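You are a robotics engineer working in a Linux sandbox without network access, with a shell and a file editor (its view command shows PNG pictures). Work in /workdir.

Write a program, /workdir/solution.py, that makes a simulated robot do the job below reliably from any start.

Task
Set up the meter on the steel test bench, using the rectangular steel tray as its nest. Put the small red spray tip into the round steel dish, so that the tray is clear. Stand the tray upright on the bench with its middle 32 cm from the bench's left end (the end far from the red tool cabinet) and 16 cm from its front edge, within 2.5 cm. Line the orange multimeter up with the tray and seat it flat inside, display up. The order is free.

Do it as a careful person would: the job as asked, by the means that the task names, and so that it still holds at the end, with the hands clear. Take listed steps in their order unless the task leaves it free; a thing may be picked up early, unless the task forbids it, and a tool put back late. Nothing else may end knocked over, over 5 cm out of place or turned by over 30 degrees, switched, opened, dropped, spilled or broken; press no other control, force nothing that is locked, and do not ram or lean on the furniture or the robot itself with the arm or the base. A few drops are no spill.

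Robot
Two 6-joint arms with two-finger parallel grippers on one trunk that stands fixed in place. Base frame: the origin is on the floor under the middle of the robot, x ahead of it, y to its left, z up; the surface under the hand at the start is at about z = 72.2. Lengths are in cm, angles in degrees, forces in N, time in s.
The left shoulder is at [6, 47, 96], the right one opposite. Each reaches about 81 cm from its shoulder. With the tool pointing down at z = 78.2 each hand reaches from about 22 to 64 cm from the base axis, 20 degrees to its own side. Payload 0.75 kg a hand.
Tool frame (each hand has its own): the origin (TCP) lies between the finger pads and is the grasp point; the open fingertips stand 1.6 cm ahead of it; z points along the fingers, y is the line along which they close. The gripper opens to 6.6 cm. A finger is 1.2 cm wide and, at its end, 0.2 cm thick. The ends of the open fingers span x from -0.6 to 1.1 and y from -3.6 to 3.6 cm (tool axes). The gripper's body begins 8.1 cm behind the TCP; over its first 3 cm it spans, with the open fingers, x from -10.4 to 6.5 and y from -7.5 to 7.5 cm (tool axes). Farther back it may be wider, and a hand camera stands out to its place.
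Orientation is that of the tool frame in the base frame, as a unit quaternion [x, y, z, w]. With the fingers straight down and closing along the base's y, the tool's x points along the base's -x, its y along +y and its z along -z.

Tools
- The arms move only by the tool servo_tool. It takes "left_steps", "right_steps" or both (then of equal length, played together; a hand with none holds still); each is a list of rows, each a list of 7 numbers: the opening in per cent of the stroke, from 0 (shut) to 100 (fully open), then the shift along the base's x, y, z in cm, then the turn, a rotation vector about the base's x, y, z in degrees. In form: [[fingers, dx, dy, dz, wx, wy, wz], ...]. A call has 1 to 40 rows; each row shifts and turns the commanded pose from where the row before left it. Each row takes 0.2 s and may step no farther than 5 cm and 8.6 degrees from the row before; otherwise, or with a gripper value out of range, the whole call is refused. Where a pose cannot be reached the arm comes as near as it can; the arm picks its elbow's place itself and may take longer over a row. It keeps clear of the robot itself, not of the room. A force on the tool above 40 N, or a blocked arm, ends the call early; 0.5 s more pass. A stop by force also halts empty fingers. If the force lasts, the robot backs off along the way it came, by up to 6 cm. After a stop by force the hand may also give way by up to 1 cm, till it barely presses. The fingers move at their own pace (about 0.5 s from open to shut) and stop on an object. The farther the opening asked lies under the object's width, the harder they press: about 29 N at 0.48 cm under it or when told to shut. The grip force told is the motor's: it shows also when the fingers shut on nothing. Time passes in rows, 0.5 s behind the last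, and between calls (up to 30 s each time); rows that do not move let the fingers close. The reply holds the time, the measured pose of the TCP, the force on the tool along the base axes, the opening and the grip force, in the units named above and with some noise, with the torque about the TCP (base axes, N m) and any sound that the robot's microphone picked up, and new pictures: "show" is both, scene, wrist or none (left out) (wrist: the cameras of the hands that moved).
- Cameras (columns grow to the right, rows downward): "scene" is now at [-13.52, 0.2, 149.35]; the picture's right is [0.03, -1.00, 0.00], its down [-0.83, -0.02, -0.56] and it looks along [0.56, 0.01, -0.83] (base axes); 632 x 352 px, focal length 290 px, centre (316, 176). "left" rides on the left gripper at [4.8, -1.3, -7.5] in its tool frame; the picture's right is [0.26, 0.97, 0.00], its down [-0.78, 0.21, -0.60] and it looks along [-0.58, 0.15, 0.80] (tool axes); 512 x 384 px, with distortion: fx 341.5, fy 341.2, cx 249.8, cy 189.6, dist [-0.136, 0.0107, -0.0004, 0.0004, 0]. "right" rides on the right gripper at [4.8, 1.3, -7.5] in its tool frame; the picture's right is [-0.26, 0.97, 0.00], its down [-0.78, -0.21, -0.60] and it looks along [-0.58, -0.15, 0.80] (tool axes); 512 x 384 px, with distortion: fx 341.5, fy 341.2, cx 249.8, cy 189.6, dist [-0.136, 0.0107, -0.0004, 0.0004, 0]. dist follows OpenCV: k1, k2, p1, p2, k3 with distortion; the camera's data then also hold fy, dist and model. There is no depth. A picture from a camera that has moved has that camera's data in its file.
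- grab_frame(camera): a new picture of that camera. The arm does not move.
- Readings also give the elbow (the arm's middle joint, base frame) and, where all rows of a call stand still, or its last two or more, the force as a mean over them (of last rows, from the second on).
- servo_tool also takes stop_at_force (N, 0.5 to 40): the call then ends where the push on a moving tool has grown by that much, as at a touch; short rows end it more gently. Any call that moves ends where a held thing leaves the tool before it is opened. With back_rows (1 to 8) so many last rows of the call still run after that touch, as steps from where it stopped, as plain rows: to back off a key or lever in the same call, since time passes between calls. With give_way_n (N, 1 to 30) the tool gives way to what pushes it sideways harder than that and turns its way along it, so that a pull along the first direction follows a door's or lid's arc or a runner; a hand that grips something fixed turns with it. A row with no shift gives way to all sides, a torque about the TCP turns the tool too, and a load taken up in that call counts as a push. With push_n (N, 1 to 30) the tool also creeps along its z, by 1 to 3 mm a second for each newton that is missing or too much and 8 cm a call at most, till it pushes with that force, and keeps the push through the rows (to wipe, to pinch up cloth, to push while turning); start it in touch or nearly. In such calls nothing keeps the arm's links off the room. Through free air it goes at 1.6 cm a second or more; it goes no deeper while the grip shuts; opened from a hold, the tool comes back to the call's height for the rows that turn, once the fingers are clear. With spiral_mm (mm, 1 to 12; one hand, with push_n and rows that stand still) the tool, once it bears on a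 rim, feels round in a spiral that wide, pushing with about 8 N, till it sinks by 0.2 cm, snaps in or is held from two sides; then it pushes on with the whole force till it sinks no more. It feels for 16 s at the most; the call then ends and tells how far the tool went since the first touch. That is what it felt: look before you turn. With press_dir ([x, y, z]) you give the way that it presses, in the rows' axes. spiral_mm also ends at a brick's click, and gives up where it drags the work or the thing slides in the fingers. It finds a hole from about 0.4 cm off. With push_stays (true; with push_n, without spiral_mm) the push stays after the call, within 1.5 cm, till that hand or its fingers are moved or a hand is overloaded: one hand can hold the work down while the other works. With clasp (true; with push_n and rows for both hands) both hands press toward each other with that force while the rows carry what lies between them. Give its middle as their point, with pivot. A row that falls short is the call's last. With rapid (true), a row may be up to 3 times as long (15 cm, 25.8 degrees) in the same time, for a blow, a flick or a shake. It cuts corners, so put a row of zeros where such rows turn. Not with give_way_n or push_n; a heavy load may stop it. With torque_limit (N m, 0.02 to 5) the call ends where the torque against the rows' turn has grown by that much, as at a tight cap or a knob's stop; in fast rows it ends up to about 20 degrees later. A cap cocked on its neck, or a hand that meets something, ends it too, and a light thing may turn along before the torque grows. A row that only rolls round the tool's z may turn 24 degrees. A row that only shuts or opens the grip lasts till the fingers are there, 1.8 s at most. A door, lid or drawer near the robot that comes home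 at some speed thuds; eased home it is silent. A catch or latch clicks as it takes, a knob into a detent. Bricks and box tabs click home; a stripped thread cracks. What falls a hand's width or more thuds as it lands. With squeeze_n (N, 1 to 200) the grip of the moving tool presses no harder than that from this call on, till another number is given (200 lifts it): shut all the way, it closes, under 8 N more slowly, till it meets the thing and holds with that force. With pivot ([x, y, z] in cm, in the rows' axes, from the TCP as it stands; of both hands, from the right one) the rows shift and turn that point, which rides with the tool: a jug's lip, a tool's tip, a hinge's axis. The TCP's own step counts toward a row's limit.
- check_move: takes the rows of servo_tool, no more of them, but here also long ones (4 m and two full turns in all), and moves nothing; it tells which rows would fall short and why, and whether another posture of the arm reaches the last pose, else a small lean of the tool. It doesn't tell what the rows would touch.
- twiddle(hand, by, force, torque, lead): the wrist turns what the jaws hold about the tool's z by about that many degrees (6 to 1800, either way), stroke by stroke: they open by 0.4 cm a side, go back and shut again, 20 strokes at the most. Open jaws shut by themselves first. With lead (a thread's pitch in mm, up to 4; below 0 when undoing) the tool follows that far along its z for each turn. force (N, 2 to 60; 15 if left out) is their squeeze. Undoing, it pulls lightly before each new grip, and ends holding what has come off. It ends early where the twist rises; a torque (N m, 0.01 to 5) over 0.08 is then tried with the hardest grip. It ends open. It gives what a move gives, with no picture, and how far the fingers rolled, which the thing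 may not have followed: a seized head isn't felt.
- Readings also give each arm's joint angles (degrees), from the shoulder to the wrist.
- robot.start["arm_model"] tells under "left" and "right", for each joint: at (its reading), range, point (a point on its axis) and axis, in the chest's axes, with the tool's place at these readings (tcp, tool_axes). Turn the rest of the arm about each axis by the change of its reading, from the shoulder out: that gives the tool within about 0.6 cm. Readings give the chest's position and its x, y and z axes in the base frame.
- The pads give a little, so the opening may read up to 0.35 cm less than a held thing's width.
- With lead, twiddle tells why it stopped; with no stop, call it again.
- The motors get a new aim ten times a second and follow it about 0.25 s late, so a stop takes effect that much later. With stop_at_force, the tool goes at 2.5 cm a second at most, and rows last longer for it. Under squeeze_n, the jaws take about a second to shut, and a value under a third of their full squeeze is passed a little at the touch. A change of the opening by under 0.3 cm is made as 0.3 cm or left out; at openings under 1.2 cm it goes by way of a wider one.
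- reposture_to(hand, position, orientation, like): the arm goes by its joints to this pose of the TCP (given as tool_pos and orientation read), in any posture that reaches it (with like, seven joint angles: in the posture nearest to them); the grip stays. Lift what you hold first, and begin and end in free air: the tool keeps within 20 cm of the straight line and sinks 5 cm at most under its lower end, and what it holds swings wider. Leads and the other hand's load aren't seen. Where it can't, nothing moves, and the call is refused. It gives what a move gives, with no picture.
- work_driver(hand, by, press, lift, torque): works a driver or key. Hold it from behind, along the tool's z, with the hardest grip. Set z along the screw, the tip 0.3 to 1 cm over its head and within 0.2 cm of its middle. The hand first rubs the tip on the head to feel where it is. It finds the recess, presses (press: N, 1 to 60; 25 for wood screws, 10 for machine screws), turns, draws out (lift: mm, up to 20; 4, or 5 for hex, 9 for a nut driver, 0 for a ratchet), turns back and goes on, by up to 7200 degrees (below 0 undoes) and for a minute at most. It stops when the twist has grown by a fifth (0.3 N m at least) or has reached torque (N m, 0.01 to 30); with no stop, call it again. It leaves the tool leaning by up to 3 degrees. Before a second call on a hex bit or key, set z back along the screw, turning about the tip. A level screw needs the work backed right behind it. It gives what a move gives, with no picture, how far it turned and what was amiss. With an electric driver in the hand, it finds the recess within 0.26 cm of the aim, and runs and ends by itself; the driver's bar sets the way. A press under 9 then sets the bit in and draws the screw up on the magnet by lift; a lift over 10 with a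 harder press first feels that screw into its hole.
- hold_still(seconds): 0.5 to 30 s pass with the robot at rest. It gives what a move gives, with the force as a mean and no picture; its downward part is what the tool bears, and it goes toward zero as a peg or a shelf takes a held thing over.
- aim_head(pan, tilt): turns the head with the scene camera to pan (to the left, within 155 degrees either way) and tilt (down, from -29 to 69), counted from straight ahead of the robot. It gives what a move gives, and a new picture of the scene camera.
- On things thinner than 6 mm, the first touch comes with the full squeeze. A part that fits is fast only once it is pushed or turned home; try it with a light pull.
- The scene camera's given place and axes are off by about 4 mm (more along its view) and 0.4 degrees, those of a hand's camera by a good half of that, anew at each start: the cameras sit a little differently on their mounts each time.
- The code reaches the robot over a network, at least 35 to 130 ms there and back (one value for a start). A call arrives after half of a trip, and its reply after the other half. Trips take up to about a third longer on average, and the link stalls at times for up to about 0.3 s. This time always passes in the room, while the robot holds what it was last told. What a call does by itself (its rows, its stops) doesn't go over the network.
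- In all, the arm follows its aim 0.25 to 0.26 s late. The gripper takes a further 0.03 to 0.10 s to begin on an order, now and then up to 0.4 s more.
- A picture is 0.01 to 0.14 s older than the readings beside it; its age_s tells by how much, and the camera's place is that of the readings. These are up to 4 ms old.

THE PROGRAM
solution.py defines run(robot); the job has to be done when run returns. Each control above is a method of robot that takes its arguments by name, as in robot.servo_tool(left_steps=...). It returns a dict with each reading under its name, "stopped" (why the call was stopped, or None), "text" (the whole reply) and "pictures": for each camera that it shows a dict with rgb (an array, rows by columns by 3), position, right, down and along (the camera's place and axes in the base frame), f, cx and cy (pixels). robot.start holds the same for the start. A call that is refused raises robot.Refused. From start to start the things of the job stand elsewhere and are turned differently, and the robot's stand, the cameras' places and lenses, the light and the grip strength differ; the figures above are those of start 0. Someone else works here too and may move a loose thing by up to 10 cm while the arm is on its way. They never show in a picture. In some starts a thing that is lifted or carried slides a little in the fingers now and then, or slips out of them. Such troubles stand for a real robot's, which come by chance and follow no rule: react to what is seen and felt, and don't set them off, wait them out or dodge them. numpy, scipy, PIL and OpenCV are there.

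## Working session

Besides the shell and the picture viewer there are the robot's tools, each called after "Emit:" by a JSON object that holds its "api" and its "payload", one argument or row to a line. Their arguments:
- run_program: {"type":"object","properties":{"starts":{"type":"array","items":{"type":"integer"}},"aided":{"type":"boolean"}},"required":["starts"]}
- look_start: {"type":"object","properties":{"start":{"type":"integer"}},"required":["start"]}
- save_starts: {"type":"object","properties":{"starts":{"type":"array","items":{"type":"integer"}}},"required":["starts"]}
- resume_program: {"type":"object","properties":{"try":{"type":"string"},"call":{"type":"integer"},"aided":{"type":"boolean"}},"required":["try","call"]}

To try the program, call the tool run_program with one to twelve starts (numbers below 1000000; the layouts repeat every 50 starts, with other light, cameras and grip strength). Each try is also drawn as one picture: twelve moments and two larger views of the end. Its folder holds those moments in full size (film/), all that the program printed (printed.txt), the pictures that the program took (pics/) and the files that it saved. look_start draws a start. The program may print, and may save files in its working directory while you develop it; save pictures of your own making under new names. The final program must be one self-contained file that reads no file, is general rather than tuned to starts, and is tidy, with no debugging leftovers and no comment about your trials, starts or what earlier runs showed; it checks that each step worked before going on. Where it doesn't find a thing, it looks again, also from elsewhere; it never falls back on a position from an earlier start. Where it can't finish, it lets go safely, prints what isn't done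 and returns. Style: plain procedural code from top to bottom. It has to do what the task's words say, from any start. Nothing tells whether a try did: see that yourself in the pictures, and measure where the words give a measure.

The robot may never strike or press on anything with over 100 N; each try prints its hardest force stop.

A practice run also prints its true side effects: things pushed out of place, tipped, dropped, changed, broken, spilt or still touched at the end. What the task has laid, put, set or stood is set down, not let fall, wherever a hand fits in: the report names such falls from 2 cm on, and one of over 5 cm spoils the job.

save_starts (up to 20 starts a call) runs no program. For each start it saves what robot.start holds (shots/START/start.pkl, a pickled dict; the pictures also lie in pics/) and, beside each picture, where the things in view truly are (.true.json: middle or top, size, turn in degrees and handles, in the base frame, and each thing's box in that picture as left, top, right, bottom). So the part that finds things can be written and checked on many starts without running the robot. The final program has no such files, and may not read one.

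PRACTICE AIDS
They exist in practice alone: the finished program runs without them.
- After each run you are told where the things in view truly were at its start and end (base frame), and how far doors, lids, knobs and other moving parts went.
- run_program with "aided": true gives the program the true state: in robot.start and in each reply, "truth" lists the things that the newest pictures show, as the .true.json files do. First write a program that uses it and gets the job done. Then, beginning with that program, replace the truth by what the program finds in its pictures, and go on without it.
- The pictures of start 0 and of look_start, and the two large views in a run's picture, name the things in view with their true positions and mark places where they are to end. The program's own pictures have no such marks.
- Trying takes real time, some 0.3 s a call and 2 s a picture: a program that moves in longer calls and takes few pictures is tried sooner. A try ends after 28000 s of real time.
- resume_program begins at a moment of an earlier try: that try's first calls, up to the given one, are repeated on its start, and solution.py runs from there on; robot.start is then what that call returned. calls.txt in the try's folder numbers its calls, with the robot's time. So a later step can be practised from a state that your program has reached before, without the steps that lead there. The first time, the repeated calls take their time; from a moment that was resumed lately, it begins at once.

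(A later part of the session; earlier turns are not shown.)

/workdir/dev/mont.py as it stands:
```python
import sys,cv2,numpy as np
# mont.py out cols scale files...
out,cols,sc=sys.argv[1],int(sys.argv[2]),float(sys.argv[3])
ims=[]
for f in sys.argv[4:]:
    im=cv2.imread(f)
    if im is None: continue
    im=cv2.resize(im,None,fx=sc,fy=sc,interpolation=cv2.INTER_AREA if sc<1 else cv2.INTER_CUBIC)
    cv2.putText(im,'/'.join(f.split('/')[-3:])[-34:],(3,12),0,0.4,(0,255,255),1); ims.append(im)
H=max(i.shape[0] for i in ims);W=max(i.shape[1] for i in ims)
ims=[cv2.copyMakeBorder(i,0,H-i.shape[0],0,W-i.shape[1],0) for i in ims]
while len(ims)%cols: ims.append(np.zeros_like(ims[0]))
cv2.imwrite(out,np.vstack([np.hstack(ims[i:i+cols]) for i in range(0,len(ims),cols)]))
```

View /workdir/viz/a.png

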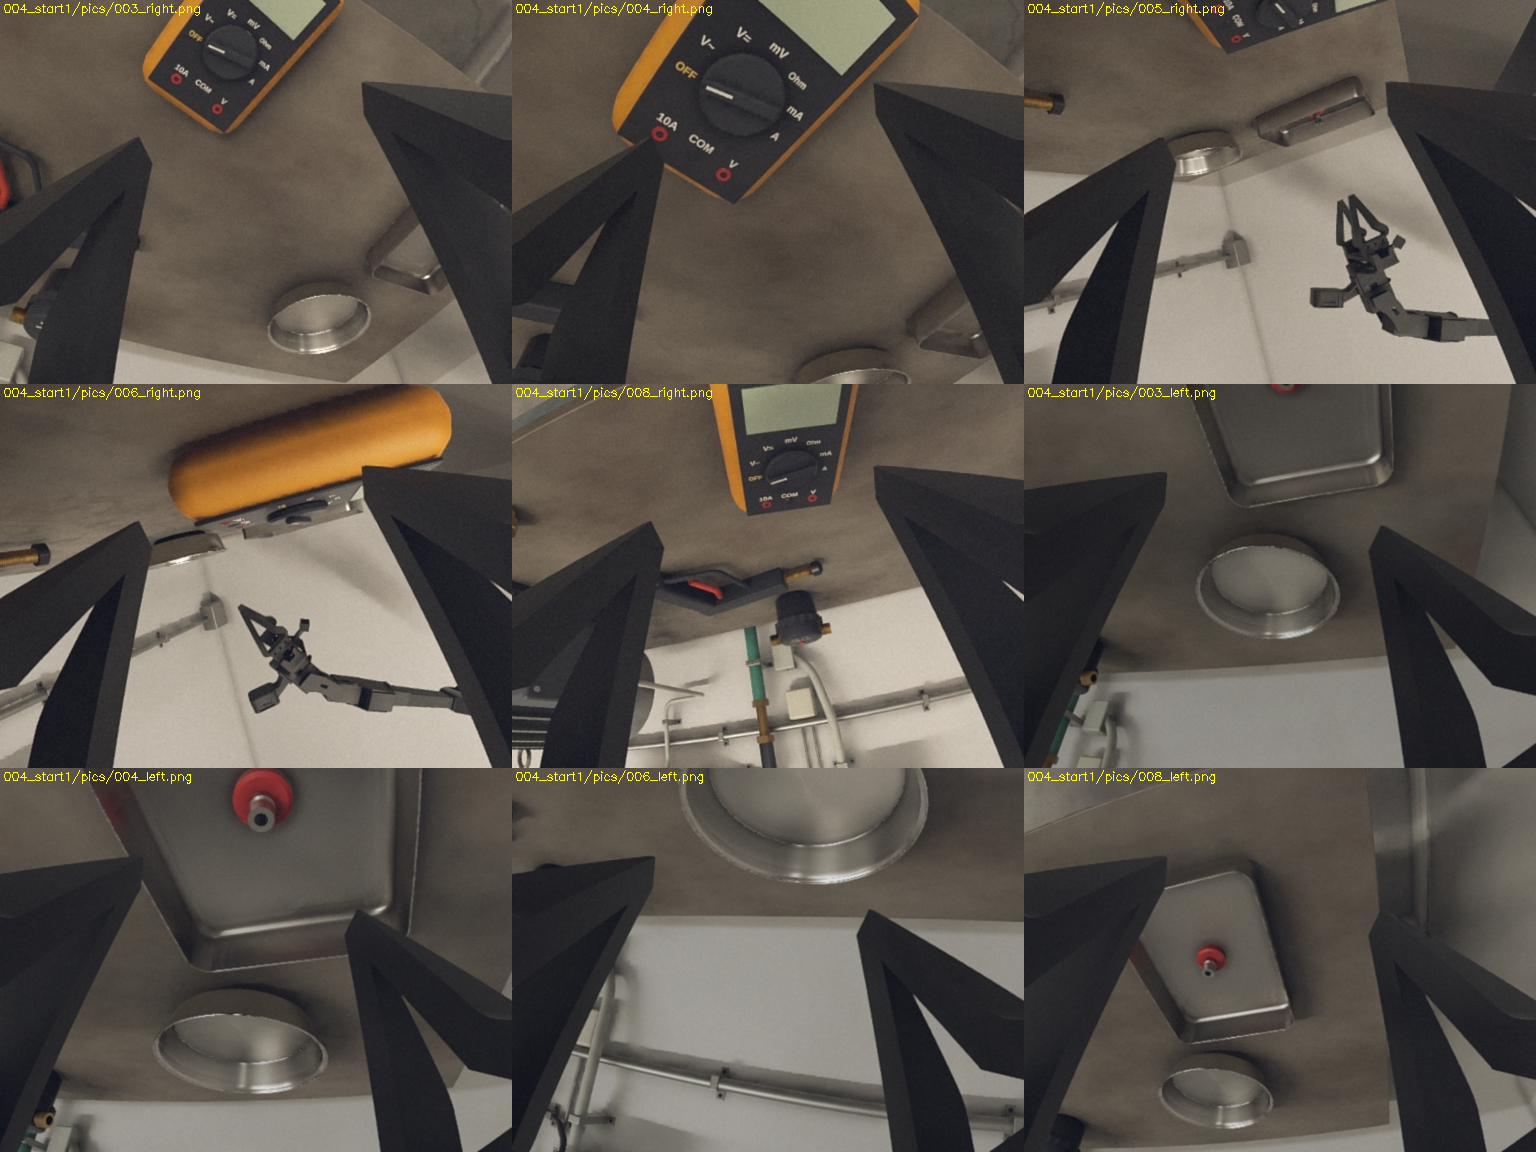

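View /workdir/viz/b.png

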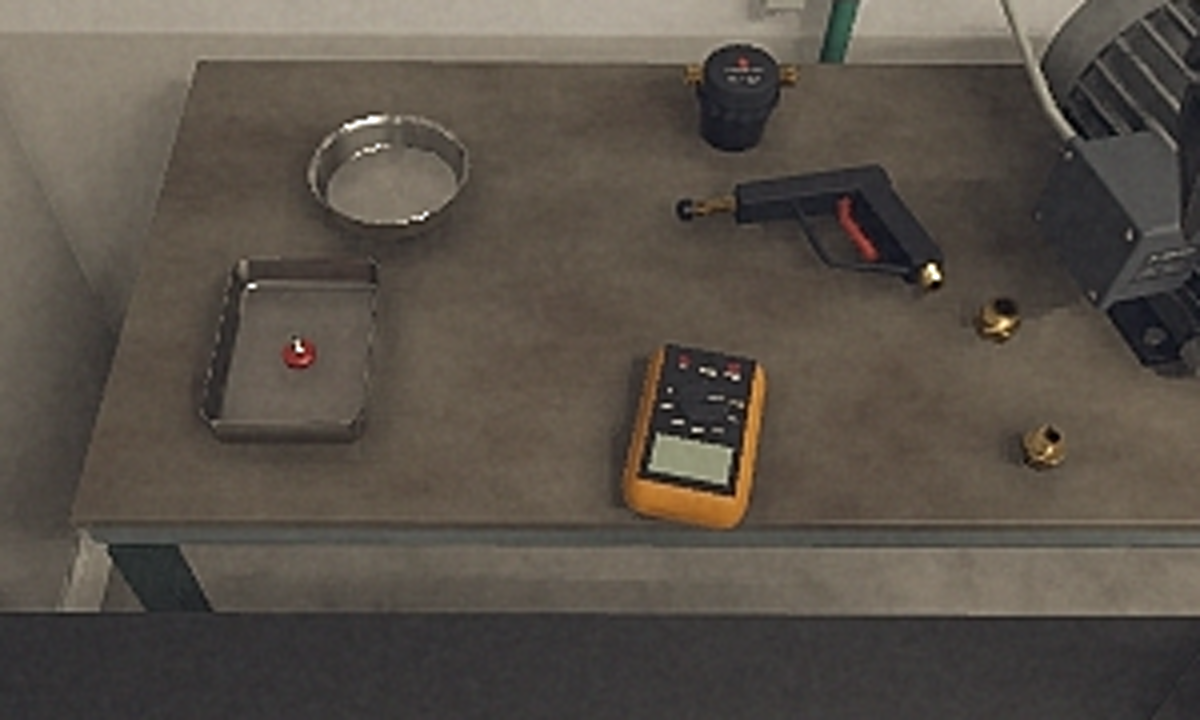

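```bash
cd /workdir; cat > dev/kin.py <<'E'
import numpy as np, pickle, json, cv2
from scipy.spatial.transform import Rotation as Rot
IDX=[0,1,3,4,5,6]
class Arm:
    def __init__(s,m,chest=np.array([0,0,96.])):
        s.at=np.radians(np.array(m['at'])[IDX]); s.P=np.array(m['point'])[IDX]+chest
        s.A=np.array(m['axis'])[IDX]; s.A/=np.linalg.norm(s.A,axis=1)[:,None]
        s.tcp=np.array(m['tcp'])+chest; s.R=Rot.from_matrix(np.array(m['tool_axes']).T).as_matrix()
        s.rng=np.radians(np.array(m['range'])[IDX])
    def fk(s,q):
        R=np.eye(3);t=np.zeros(3);A=[];P=[]
        for i in range(6):
            A.append(R@s.A[i]);P.append(R@s.P[i]+t)
            Q=cv2.Rodrigues(A[-1]*(q[i]-s.at[i]))[0]
            R=Q@R;t=Q@(t-P[-1])+P[-1]
        p=R@s.tcp+t;A=np.array(A);P=np.array(P)
        return p,R@s.R,np.vstack([np.cross(A,p-P).T,A.T]),P
    def ik(s,p,R,q):
        q=np.array(q,float)
        for _ in range(60):
            p0,R0,J,_=s.fk(q)
            e=np.r_[p-p0,20*cv2.Rodrigues(R@R0.T)[0].ravel()]
            if np.linalg.norm(e)<1e-3:break
            J=J*np.r_[1,1,1,20,20,20][:,None]
            d=np.linalg.solve(J.T@J+0.3*np.eye(6),J.T@e)
            q=np.clip(q+d*min(1,0.3/np.abs(d).max()),s.rng[:,0],s.rng[:,1])
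        return q,np.linalg.norm(e)
def proj(p,P):
    R=np.array([p['right'],p['down'],p['along']]); q=(np.atleast_2d(P)-p['position'])@R.T
    x,y=q[:,0]/q[:,2],q[:,1]/q[:,2]
    if 'dist' in p:
        k1,k2,p1,p2,_=p['dist']; r=x*x+y*y; s=1+k1*r+k2*r*r
        x,y=x*s+2*p1*x*y+p2*(r+2*x*x),y*s+p1*(r+2*y*y)+2*p2*x*y
    return np.c_[p['cx']+p['f']*x,p['cy']+p.get('fy',p['f'])*y]
E
cat > dev/ex2.py <<'E'
import numpy as np, pickle
from scipy.spatial.transform import Rotation as Rot
DOWN=Rot.from_quat([0,1,0,0])
def run(robot):
    s=robot.start
    cmd={h:[np.array(s[h+'_tool_pos']),Rot.from_quat(s[h+'_orientation'])] for h in('left','right')}
    log=[(dict((h,(c[0].copy(),c[1].as_matrix())) for h,c in cmd.items()),s)]
    def go(show='none',step=3.5,grip=100,**tg):
        n=1
        for h,(p,r) in tg.items():
            n=max(n,int(np.ceil(np.linalg.norm(np.array(p)-cmd[h][0])/step)),int(np.ceil(np.degrees((r*cmd[h][1].inv()).magnitude())/7)))
        kw={}
        for h,(p,r) in tg.items():
            kw[h+'_steps']=[[grip,*((np.array(p)-cmd[h][0])/n),*((r*cmd[h][1].inv()).as_rotvec(degrees=True)/n)]]*n+[[grip,0,0,0,0,0,0]]*2
            cmd[h]=[np.array(p,float),r]
        o=robot.servo_tool(show=show,**kw)
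        if o['stopped']: print(o['stopped'])
        log.append((dict((h,(c[0].copy(),c[1].as_matrix())) for h,c in cmd.items()),o))
        return o
    def ori(az,tilt,roll=0):
        return Rot.from_euler('z',az,degrees=True)*Rot.from_euler('y',-tilt,degrees=True)*Rot.from_euler('z',roll,degrees=True)*DOWN
    rng=np.random.default_rng(0)
    for k in range(50):
        tg={}
        for h,sg in(('left',1),('right',-1)):
            tg[h]=([rng.uniform(30,46),sg*rng.uniform(15,22),rng.uniform(85,94)],ori(-sg*rng.uniform(30,70),rng.uniform(0,35),rng.uniform(-30,30)))
        go(**tg)
    go(left=([38,18,90],ori(-60,30)),right=([38,-14,90],ori(60,30)))
    for ax in range(3):
        for d in [0.4]*9+[-0.4]*12+[0.4]*3:
            go(**{h:(cmd[h][0]+np.eye(3)[ax]*d,cmd[h][1]) for h in cmd})
    go(left=([30,45,105],ori(0,0)))
    m=[t for t in s['truth'] if t['name']=='orange multimeter'][0]['centre']
    for k in range(14):
        r=ori(rng.uniform(20,80),rng.uniform(-25,10),rng.uniform(-60,60)); R=r.as_matrix()
        d=rng.uniform(22,30)
        cam=np.array([m[0],m[1],76.5])-d*(R@np.array([-0.42,-0.1,0.9]))
        p=cam-R@np.array([4.8,1.3,-7.5]); p[2]=max(p[2],84)
        go(show='wrist',right=(p,r))
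    go(right=([28,-38,108],ori(0,0)))
    for k in range(8):
        r=ori(rng.uniform(-60,-20),rng.uniform(-20,15),rng.uniform(-60,60)); R=r.as_matrix()
        d=rng.uniform(22,30)
        t=[t for t in s['truth'] if t['name']=='steel drip tray'][0]['centre']
        cam=np.array(t)-d*(R@np.array([-0.42,0.1,0.9]))
        p=cam-R@np.array([4.8,-1.3,-7.5]); p[2]=max(p[2],82)
        go(show='wrist',left=(p,r))
    # hands look at each other
    go(show='both',left=([36,8,92],ori(-90,45)),right=([36,-10,92],ori(90,45)))
    go(show='both',left=([36,8,92],ori(-90,45,80)),grip=100)
    robot.grab_frame(camera='right')
    go(show='both',left=([36,8,92],ori(-90,45,80)),grip=0)
    go(left=([36,8,92],ori(-90,45,80)),grip=0)
    go(show='both',right=([36,-10,92],ori(90,45)))
    pickle.dump(log,open('log.pkl','wb'))
E
cp dev/ex2.py solution.py
```

```text
(no output)
```

Emit:
{"api": "run_program", "payload": {
  "starts": [1,16],
  "aided": true
}}

```text
start 1: the program ran to its end; ended at 263 s after 153 calls; force stops 0; side effects: none; picture: runs/005_start1/film.png
truly, at the start (base frame, cm): red spray tip middle [47.0, 20.5, 74.0], turned -90.0 degrees; parts dish top [67.1, 14.0, 73.6], turned -113.0 degrees; steel drip tray middle [47.0, 20.5, 73.9], turned -90.0 degrees; the steel test bench top [52.0, 10.0, 72.2], turned -90.0 degrees; orange multimeter middle [38.0, -13.0, 75.0], turned 77.0 degrees; drip tray top [47.0, 20.5, 72.6], turned -90.0 degrees; steel parts dish middle [67.1, 14.0, 74.3], turned -113.0 degrees; brass hose nipple middle [37.0, -41.2, 73.9], turned -50.0 degrees; black spray gun middle [60.3, -25.2, 73.8], turned -80.0 degrees; brass hose union middle [51.0, -40.9, 73.7], turned -110.0 degrees
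truly, at the end (base frame, cm): red spray tip middle [47.0, 20.5, 74.0], turned -90.0 degrees; parts dish top [67.1, 14.0, 73.6], turned -113.0 degrees; steel drip tray middle [47.0, 20.5, 73.9], turned -90.0 degrees; the steel test bench top [52.0, 10.0, 72.2], turned -90.0 degrees; orange multimeter middle [38.0, -13.0, 75.0], turned 77.0 degrees; drip tray top [47.0, 20.5, 72.6], turned -90.0 degrees; brass hose nipple middle [37.0, -41.2, 73.9], turned -50.0 degrees; steel parts dish middle [67.1, 14.0, 74.3], turned -113.0 degrees; black spray gun middle [60.3, -25.2, 73.8], turned -80.0 degrees; brass hose union middle [51.0, -40.9, 73.7], turned -110.0 degrees; black filter housing middle [77.0, -19.8, 76.6], turned -90.0 degrees
truly, parts that move: motor shaft turns from 0 (shut) to 360 (open) degrees: 0 at the start, 0 to 0 on the way, 0 at the end

start 16: the program ran to its end; ended at 269 s after 153 calls; force stops 0; side effects: none; picture: runs/005_start16/film.png
truly, at the start (base frame, cm): red spray tip middle [37.0, 17.2, 74.0], turned -90.0 degrees; parts dish top [55.1, -4.9, 73.6], turned 87.0 degrees; steel drip tray middle [37.0, 17.2, 73.9], turned -90.0 degrees; the steel test bench top [42.0, 15.0, 72.2], turned -90.0 degrees; orange multimeter middle [32.2, -8.9, 75.0], turned 12.0 degrees; drip tray top [37.0, 17.2, 72.6], turned -90.0 degrees; steel parts dish middle [55.1, -4.9, 74.3], turned 87.0 degrees; brass hose nipple middle [27.0, -36.2, 73.9], turned -50.0 degrees; black spray gun middle [50.3, -28.5, 73.8], turned -80.0 degrees; black filter housing middle [67.0, -23.1, 76.6], turned -90.0 degrees; brass hose union middle [41.0, -44.2, 73.7], turned -110.0 degrees
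truly, at the end (base frame, cm): red spray tip middle [37.0, 17.2, 74.0], turned -90.0 degrees; parts dish top [55.1, -4.9, 73.6], turned 87.0 degrees; steel drip tray middle [37.0, 17.2, 73.9], turned -90.0 degrees; the steel test bench top [42.0, 15.0, 72.2], turned -90.0 degrees; orange multimeter middle [30.0, -0.9, 75.0], turned 12.0 degrees; drip tray top [37.0, 17.2, 72.6], turned -90.0 degrees; steel parts dish middle [55.1, -4.9, 74.3], turned 87.0 degrees; brass hose nipple middle [27.0, -36.2, 73.9], turned -50.0 degrees; black spray gun middle [50.3, -28.5, 73.8], turned -80.0 degrees; black filter housing middle [67.0, -23.1, 76.6], turned -90.0 degrees; brass hose union middle [41.0, -44.2, 73.7], turned -110.0 degrees
truly, parts that move: motor shaft turns from 0 (shut) to 360 (open) degrees: 0 at the start, 0 to 0 on the way, 0 at the end
```

```bash
cd /workdir; cat > dev/fitj.py <<'E'
import sys; sys.path.insert(0,'dev')
from kin import *
np.set_printoptions(precision=2,suppress=True,linewidth=200)
for run in ['005_start1','005_start16']:
  log=pickle.load(open(f'runs/{run}/log.pkl','rb'))
  for h in ['left','right']:
    arm=Arm(log[0][1]['arm_model'][h]); D=[]
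    for c,o in log[:124]:
        q=np.radians(np.array(o[h+'_joint angles'])[IDX])
        pe=arm.fk(q)[0]-o[h+'_tool_pos']
        qm,_=arm.ik(np.array(o[h+'_tool_pos']),Rot.from_quat(o[h+'_orientation']).as_matrix(),q)
        qc,e=arm.ik(*c[h],q)
        J=arm.fk(q)[2].copy(); J[:3]/=100
        tau=J.T@np.r_[o[h+'_force'],o[h+'_torque']]
        D.append(np.r_[qm,qc,tau,pe,np.array(o[h+'_tool_pos'])-c[h][0],o[h+'_force']])
    D=np.array(D); q,qc,tau=D[:,:6],D[:,6:12],D[:,12:18]
    print(run,h,'fk err',D[:,18:21].mean(0),D[:,18:21].std(0))
    e=np.degrees(q-qc); dq=np.degrees(np.diff(q,axis=0,prepend=q[:1]))
    for j in range(6):
        k=np.arange(1,52); up=k[dq[k,j]>1]; dn=k[dq[k,j]<-1]
        a=np.polyfit(e[1:,j],tau[1:,j],1)
        print('  j',j,'up %.2f±%.2f dn %.2f±%.2f'%(e[up,j].mean(),e[up,j].std(),e[dn,j].mean(),e[dn,j].std()),'tau=%.2f*e+%.2f res %.2f'%(*a,np.std(tau[1:,j]-np.polyval(a,e[1:,j]))),'tau up %.2f dn %.2f'%(tau[up,j].mean(),tau[dn,j].mean()))
    if run=='005_start1' and h=='left':
        for k in list(range(51,124,2)): print(k,log[k][0][h][0],D[k,21:24],D[k,24:27],e[k])
E
python3 dev/fitj.py; P=runs/005_start1/pics; ls $P | tr '\n' ' '; python3 dev/mont.py viz/a.png 4 0.75 $(ls $P/*right.png | sed -n 2,15p) 
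```

```text
005_start1 left fk err [-0.01 -0.   -0.01] [0.03 0.02 0.03]
  j 0 up -0.56±0.20 dn -0.27±0.20 tau=1.69*e+0.86 res 0.61 tau up -0.37 dn 0.64
  j 1 up -0.98±0.30 dn 0.67±0.48 tau=0.81*e+0.71 res 1.57 tau up 0.80 dn 0.67
  j 2 up -0.27±0.36 dn 0.80±0.38 tau=6.81*e+-0.75 res 2.00 tau up -3.71 dn 5.40
  j 3 up 1.19±0.46 dn 1.40±0.96 tau=-0.06*e+0.03 res 0.24 tau up -0.06 dn -0.07
  j 4 up 0.22±0.40 dn 0.93±0.62 tau=-0.98*e+0.99 res 2.09 tau up 1.94 dn -1.22
  j 5 up -1.42±1.00 dn -1.06±0.40 tau=-0.04*e+-0.07 res 0.06 tau up -0.01 dn -0.03
51 [38. 18. 90.] [-0.51  0.24  0.37] [-13.4   5.9   1.8] [-0.2  -1.18  0.81  1.07  0.8  -1.  ]
53 [38.8 18.  90. ] [-0.57  0.19  0.38] [-12.9   7.5  -0.2] [-0.08 -1.21  0.85  0.96  0.75 -0.79]
55 [39.6 18.  90. ] [-0.45  0.28  0.47] [-12.6   7.2  -0.7] [-0.33 -1.23  0.69  0.97  1.01 -0.96]
57 [40.4 18.  90. ] [-0.38  0.18  0.48] [-12.4   6.    1.1] [-0.33 -1.    0.35  1.    1.25 -0.92]
59 [41.2 18.  90. ] [-0.37  0.31  0.32] [-13.9   6.8   0.1] [-0.51 -0.91  0.62  1.34  1.01 -1.44]
61 [41.2 18.  90. ] [-0.05  0.31  0.3 ] [ 2.8 -0.3  1.6] [-0.79 -0.47  0.02  1.4   1.25 -1.69]
63 [40.4 18.  90. ] [-0.04  0.23 -0.33] [12.8 -6.5 -1.9] [-0.73  0.59 -0.37  1.3   1.46 -1.39]
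65 [39.6 18.  90. ] [-0.06  0.23 -0.62] [15.  -9.  -4.5] [-0.73  0.96 -0.31  1.53  1.28 -1.61]
67 [38.8 18.  90. ] [-0.09  0.3  -0.53] [15.  -7.5 -4. ] [-0.82  0.75 -0.2   1.59  1.39 -1.72]
69 [38. 18. 90.] [-0.07  0.23 -0.59] [13.9 -9.7 -4.4] [-0.7   0.9  -0.27  1.44  1.25 -1.53]
71 [37.2 18.  90. ] [-0.05  0.27 -0.54] [14.4 -9.5 -5. ] [-0.8   0.83 -0.27  1.55  1.33 -1.7 ]
73 [37.2 18.  90. ] [-0.36  0.26 -0.49] [ 0.9 -2.7 -5.7] [-0.46  0.39  0.23  1.35  1.17 -1.24]
75 [38. 18. 90.] [-0.4   0.27  0.12] [-9.9  5.2 -1.8] [-0.4  -0.64  0.49  1.18  1.09 -1.25]
77 [38.  18.8 90. ] [-0.08  0.02  0.01] [ 7.9 -7.7 -0.9] [-0.36  0.11 -0.26  1.08  1.   -1.08]
79 [38.  19.6 90. ] [-0.18  0.01 -0.46] [ 13.  -10.4  -4.4] [-0.29  0.78 -0.29  1.03  1.07 -0.97]
81 [38.  20.4 90. ] [-0.08  0.01 -0.42] [ 12.1 -10.4  -5.5] [-0.38  0.87 -0.51  0.88  1.23 -0.89]
83 [38.  21.2 90. ] [-0.14  0.03 -0.38] [12.7 -9.7 -4.9] [-0.39  0.7  -0.29  1.11  1.11 -1.01]
85 [38.  21.2 90. ] [-0.22  0.28 -0.34] [ 8.3 -3.1 -4.1] [-0.75  0.41 -0.05  1.25  1.52 -1.23]
87 [38.  20.4 90. ] [-0.44  0.43 -0.13] [-6.1  6.2 -4.1] [-0.77 -0.35  0.55  1.47  1.46 -1.57]
89 [38.  19.6 90. ] [-0.39  0.44  0.32] [-9.6  8.4  0.4] [-0.78 -1.03  0.61  1.48  1.46 -1.58]
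91 [38.  18.8 90. ] [-0.35  0.49  0.37] [-10.2   9.4   0.3] [-0.88 -1.13  0.69  1.74  1.37 -1.97]
93 [38. 18. 90.] [-0.44  0.49  0.34] [-9.9  9.6  0.6] [-0.69 -1.19  0.79  1.4   1.32 -1.48]
95 [38.  17.2 90. ] [-0.32  0.49  0.32] [-10.1  10.4   1.7] [-0.85 -1.05  0.73  1.99  1.18 -2.2 ]
97 [38.  17.2 90. ] [-0.2   0.11  0.48] [-1.  -1.9  2.6] [-0.41 -0.78  0.05  1.28  1.19 -1.32]
99 [38. 18. 90.] [-0.02  0.07  0.12] [ 7.6 -6.3  0.5] [-0.49 -0.03 -0.27  1.23  1.05 -1.37]
101 [38.  18.  90.8] [-0.35  0.31 -0.84] [ 2.6 -1.5 -8.8] [-0.56  0.83  0.35  1.65  0.94 -1.75]
103 [38.  18.  91.6] [-0.51  0.4  -1.11] [ -1.   -0.6 -10.6] [-0.57  0.94  0.69  1.83  0.89 -2.14]
105 [38.  18.  92.4] [-0.48  0.41 -1.16] [  0.2  -0.3 -11.3] [-0.58  0.97  0.76  1.78  0.74 -1.85]
107 [38.  18.  93.2] [-0.4   0.38 -1.02] [ 0.   0.4 -9.8] [-0.55  0.9   0.5   1.33  0.96 -1.29]
109 [38.  18.  93.2] [-0.26  0.25 -0.58] [ 3.2 -2.8 -3. ] [-0.58  0.7  -0.12  1.23  1.55 -1.21]
111 [38.  18.  92.4] [-0.04  0.05  0.29] [ 7.9 -5.9  2.5] [-0.49 -0.19 -0.4   1.23  1.27 -1.14]
113 [38.  18.  91.6] [-0.02  0.05  0.88] [ 3.5 -3.2  6.1] [-0.53 -1.02 -0.37  1.23  1.39 -1.14]
115 [38.  18.  90.8] [-0.01  0.06  0.91] [-0.3 -0.5  6.3] [-0.58 -1.08 -0.37  1.29  1.49 -1.39]
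117 [38. 18. 90.] [0.03 0.02 0.99] [ 1.8 -1.7  7. ] [-0.55 -1.15 -0.43  1.22  1.5  -1.31]
119 [38.  18.  89.2] [0.03 0.02 1.  ] [ 2.4 -0.9  6.2] [-0.51 -1.25 -0.28  1.17  1.3  -1.02]
121 [38.  18.  89.2] [-0.05  0.1   0.49] [ 0.5 -0.3  0.8] [-0.53 -0.68 -0.06  1.43  1.06 -1.6 ]
123 [38. 18. 90.] [-0.37  0.33 -0.5 ] [-4.2  3.6 -6.7] [-0.55  0.29  0.42  1.52  1.04 -1.66]
005_start1 right fk err [-0.01 -0.    0.01] [0.03 0.02 0.03]
  j 0 up -0.76±0.20 dn -0.41±0.21 tau=1.38*e+0.99 res 0.54 tau up -0.39 dn 0.42
  j 1 up -1.08±0.43 dn 0.55±0.49 tau=0.82*e+0.90 res 1.58 tau up 0.67 dn 0.73
  j 2 up -0.42±0.44 dn 0.41±0.54 tau=5.72*e+-0.21 res 2.75 tau up -3.80 dn 4.85
  j 3 up 1.05±0.99 dn 1.98±1.14 tau=-0.05*e+0.06 res 0.23 tau up 0.01 dn -0.02
  j 4 up 1.26±0.50 dn 1.64±0.81 tau=-0.79*e+1.34 res 2.01 tau up 1.59 dn -1.47
  j 5 up -2.21±1.26 dn -1.26±1.07 tau=-0.02*e+-0.05 res 0.06 tau up 0.01 dn -0.01
005_start16 left fk err [-0.01  0.   -0.  ] [0.02 0.02 0.03]
  j 0 up -0.54±0.19 dn -0.24±0.18 tau=1.24*e+0.63 res 0.60 tau up -0.34 dn 0.53
  j 1 up -0.70±0.24 dn 0.78±0.46 tau=0.93*e+0.41 res 1.26 tau up 0.34 dn 0.72
  j 2 up -0.07±0.36 dn 0.64±0.32 tau=5.94*e+-0.30 res 2.09 tau up -3.36 dn 4.30
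  j 3 up 0.85±0.52 dn 1.31±0.88 tau=-0.02*e+-0.01 res 0.18 tau up -0.04 dn -0.03
  j 4 up 0.27±0.42 dn 0.80±0.58 tau=-0.34*e+0.39 res 1.73 tau up 1.51 dn -0.80
  j 5 up -1.29±0.95 dn -0.88±0.63 tau=-0.02*e+-0.04 res 0.07 tau up 0.01 dn -0.03
005_start16 right fk err [ 0.    0.   -0.01] [0.02 0.03 0.03]
  j 0 up -0.88±0.20 dn -0.63±0.16 tau=1.11*e+1.01 res 0.58 tau up -0.32 dn 0.42
  j 1 up -1.11±0.35 dn 0.48±0.51 tau=0.92*e+0.92 res 1.38 tau up 0.43 dn 0.91
  j 2 up -0.26±0.42 dn 0.39±0.49 tau=5.64*e+-0.38 res 2.62 tau up -3.53 dn 4.51
  j 3 up 1.35±1.06 dn 2.19±1.21 tau=-0.05*e+0.09 res 0.20 tau up 0.02 dn -0.03
  j 4 up 1.29±0.53 dn 1.51±0.87 tau=-0.50*e+0.84 res 1.93 tau up 1.51 dn -1.47
  j 5 up -2.51±1.36 dn -1.68±1.07 tau=-0.01*e+-0.05 res 0.06 tau up -0.00 dn -0.02
000_left.json 000_left.png 000_right.json 000_right.png 000_scene.json 000_scene.png 153_right.json 153_right.png 154_right.json 154_right.png 155_right.json 155_right.png 156_right.json 156_right.png 158_right.json 158_right.png 159_right.json 159_right.png 160_right.json 160_right.png 161_right.json 161_right.png 162_right.json 162_right.png 164_right.json 164_right.png 165_right.json 165_right.png 166_right.json 166_right.png 167_right.json 167_right.png 168_right.json 168_right.png 171_left.json 171_left.png 172_left.json 172_left.png 173_left.json 173_left.png 175_left.json 175_left.png 176_left.json 176_left.png 177_left.json 177_left.png 178_left.json 178_left.png 179_left.json 179_left.png 180_left.json 180_left.png 180_right.json 180_right.png 180_scene.json 180_scene.png 181_left.json 181_left.png 181_scene.json 181_scene.png 182_right.json 182_right.png 183_left.json 183_left.png 183_scene.json 183_scene.png 185_right.json 185_right.png 185_scene.json 185_scene.png 
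```

View /workdir/viz/a.png

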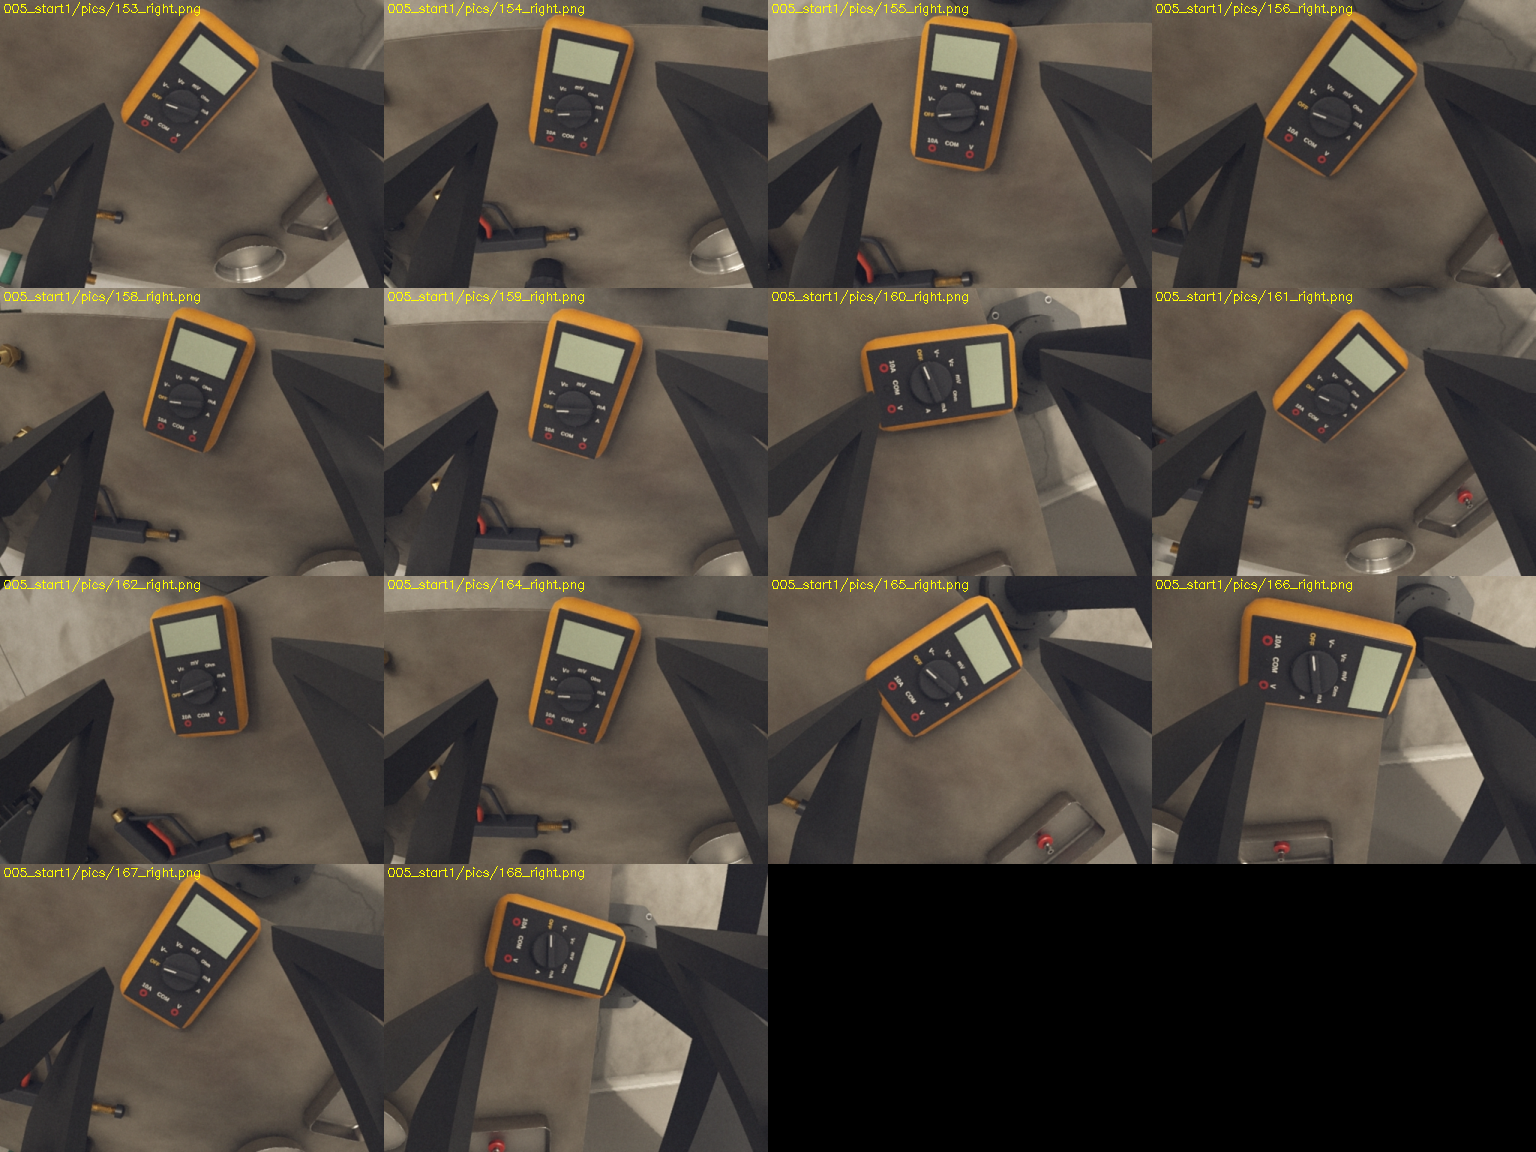

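```bash
cd /workdir; P=runs/005_start1/pics; python3 - <<'E'
import cv2,numpy as np
P='/workdir/runs/005_start1/pics/'
a=cv2.imread(P+'155_right.png')[10:240,170:350]; b=cv2.imread('/workdir/runs/004_start1/pics/006_right.png')[0:230,150:470]
cv2.imwrite('/workdir/viz/b.png',cv2.resize(np.hstack([a,b]),None,fx=3,fy=3,interpolation=cv2.INTER_CUBIC))
E
python3 dev/mont.py viz/a.png 3 1 $P/180_left.png $P/180_right.png $P/182_right.png $P/185_right.png $P/183_left.png $P/183_scene.png
```

```text
(no output)
```

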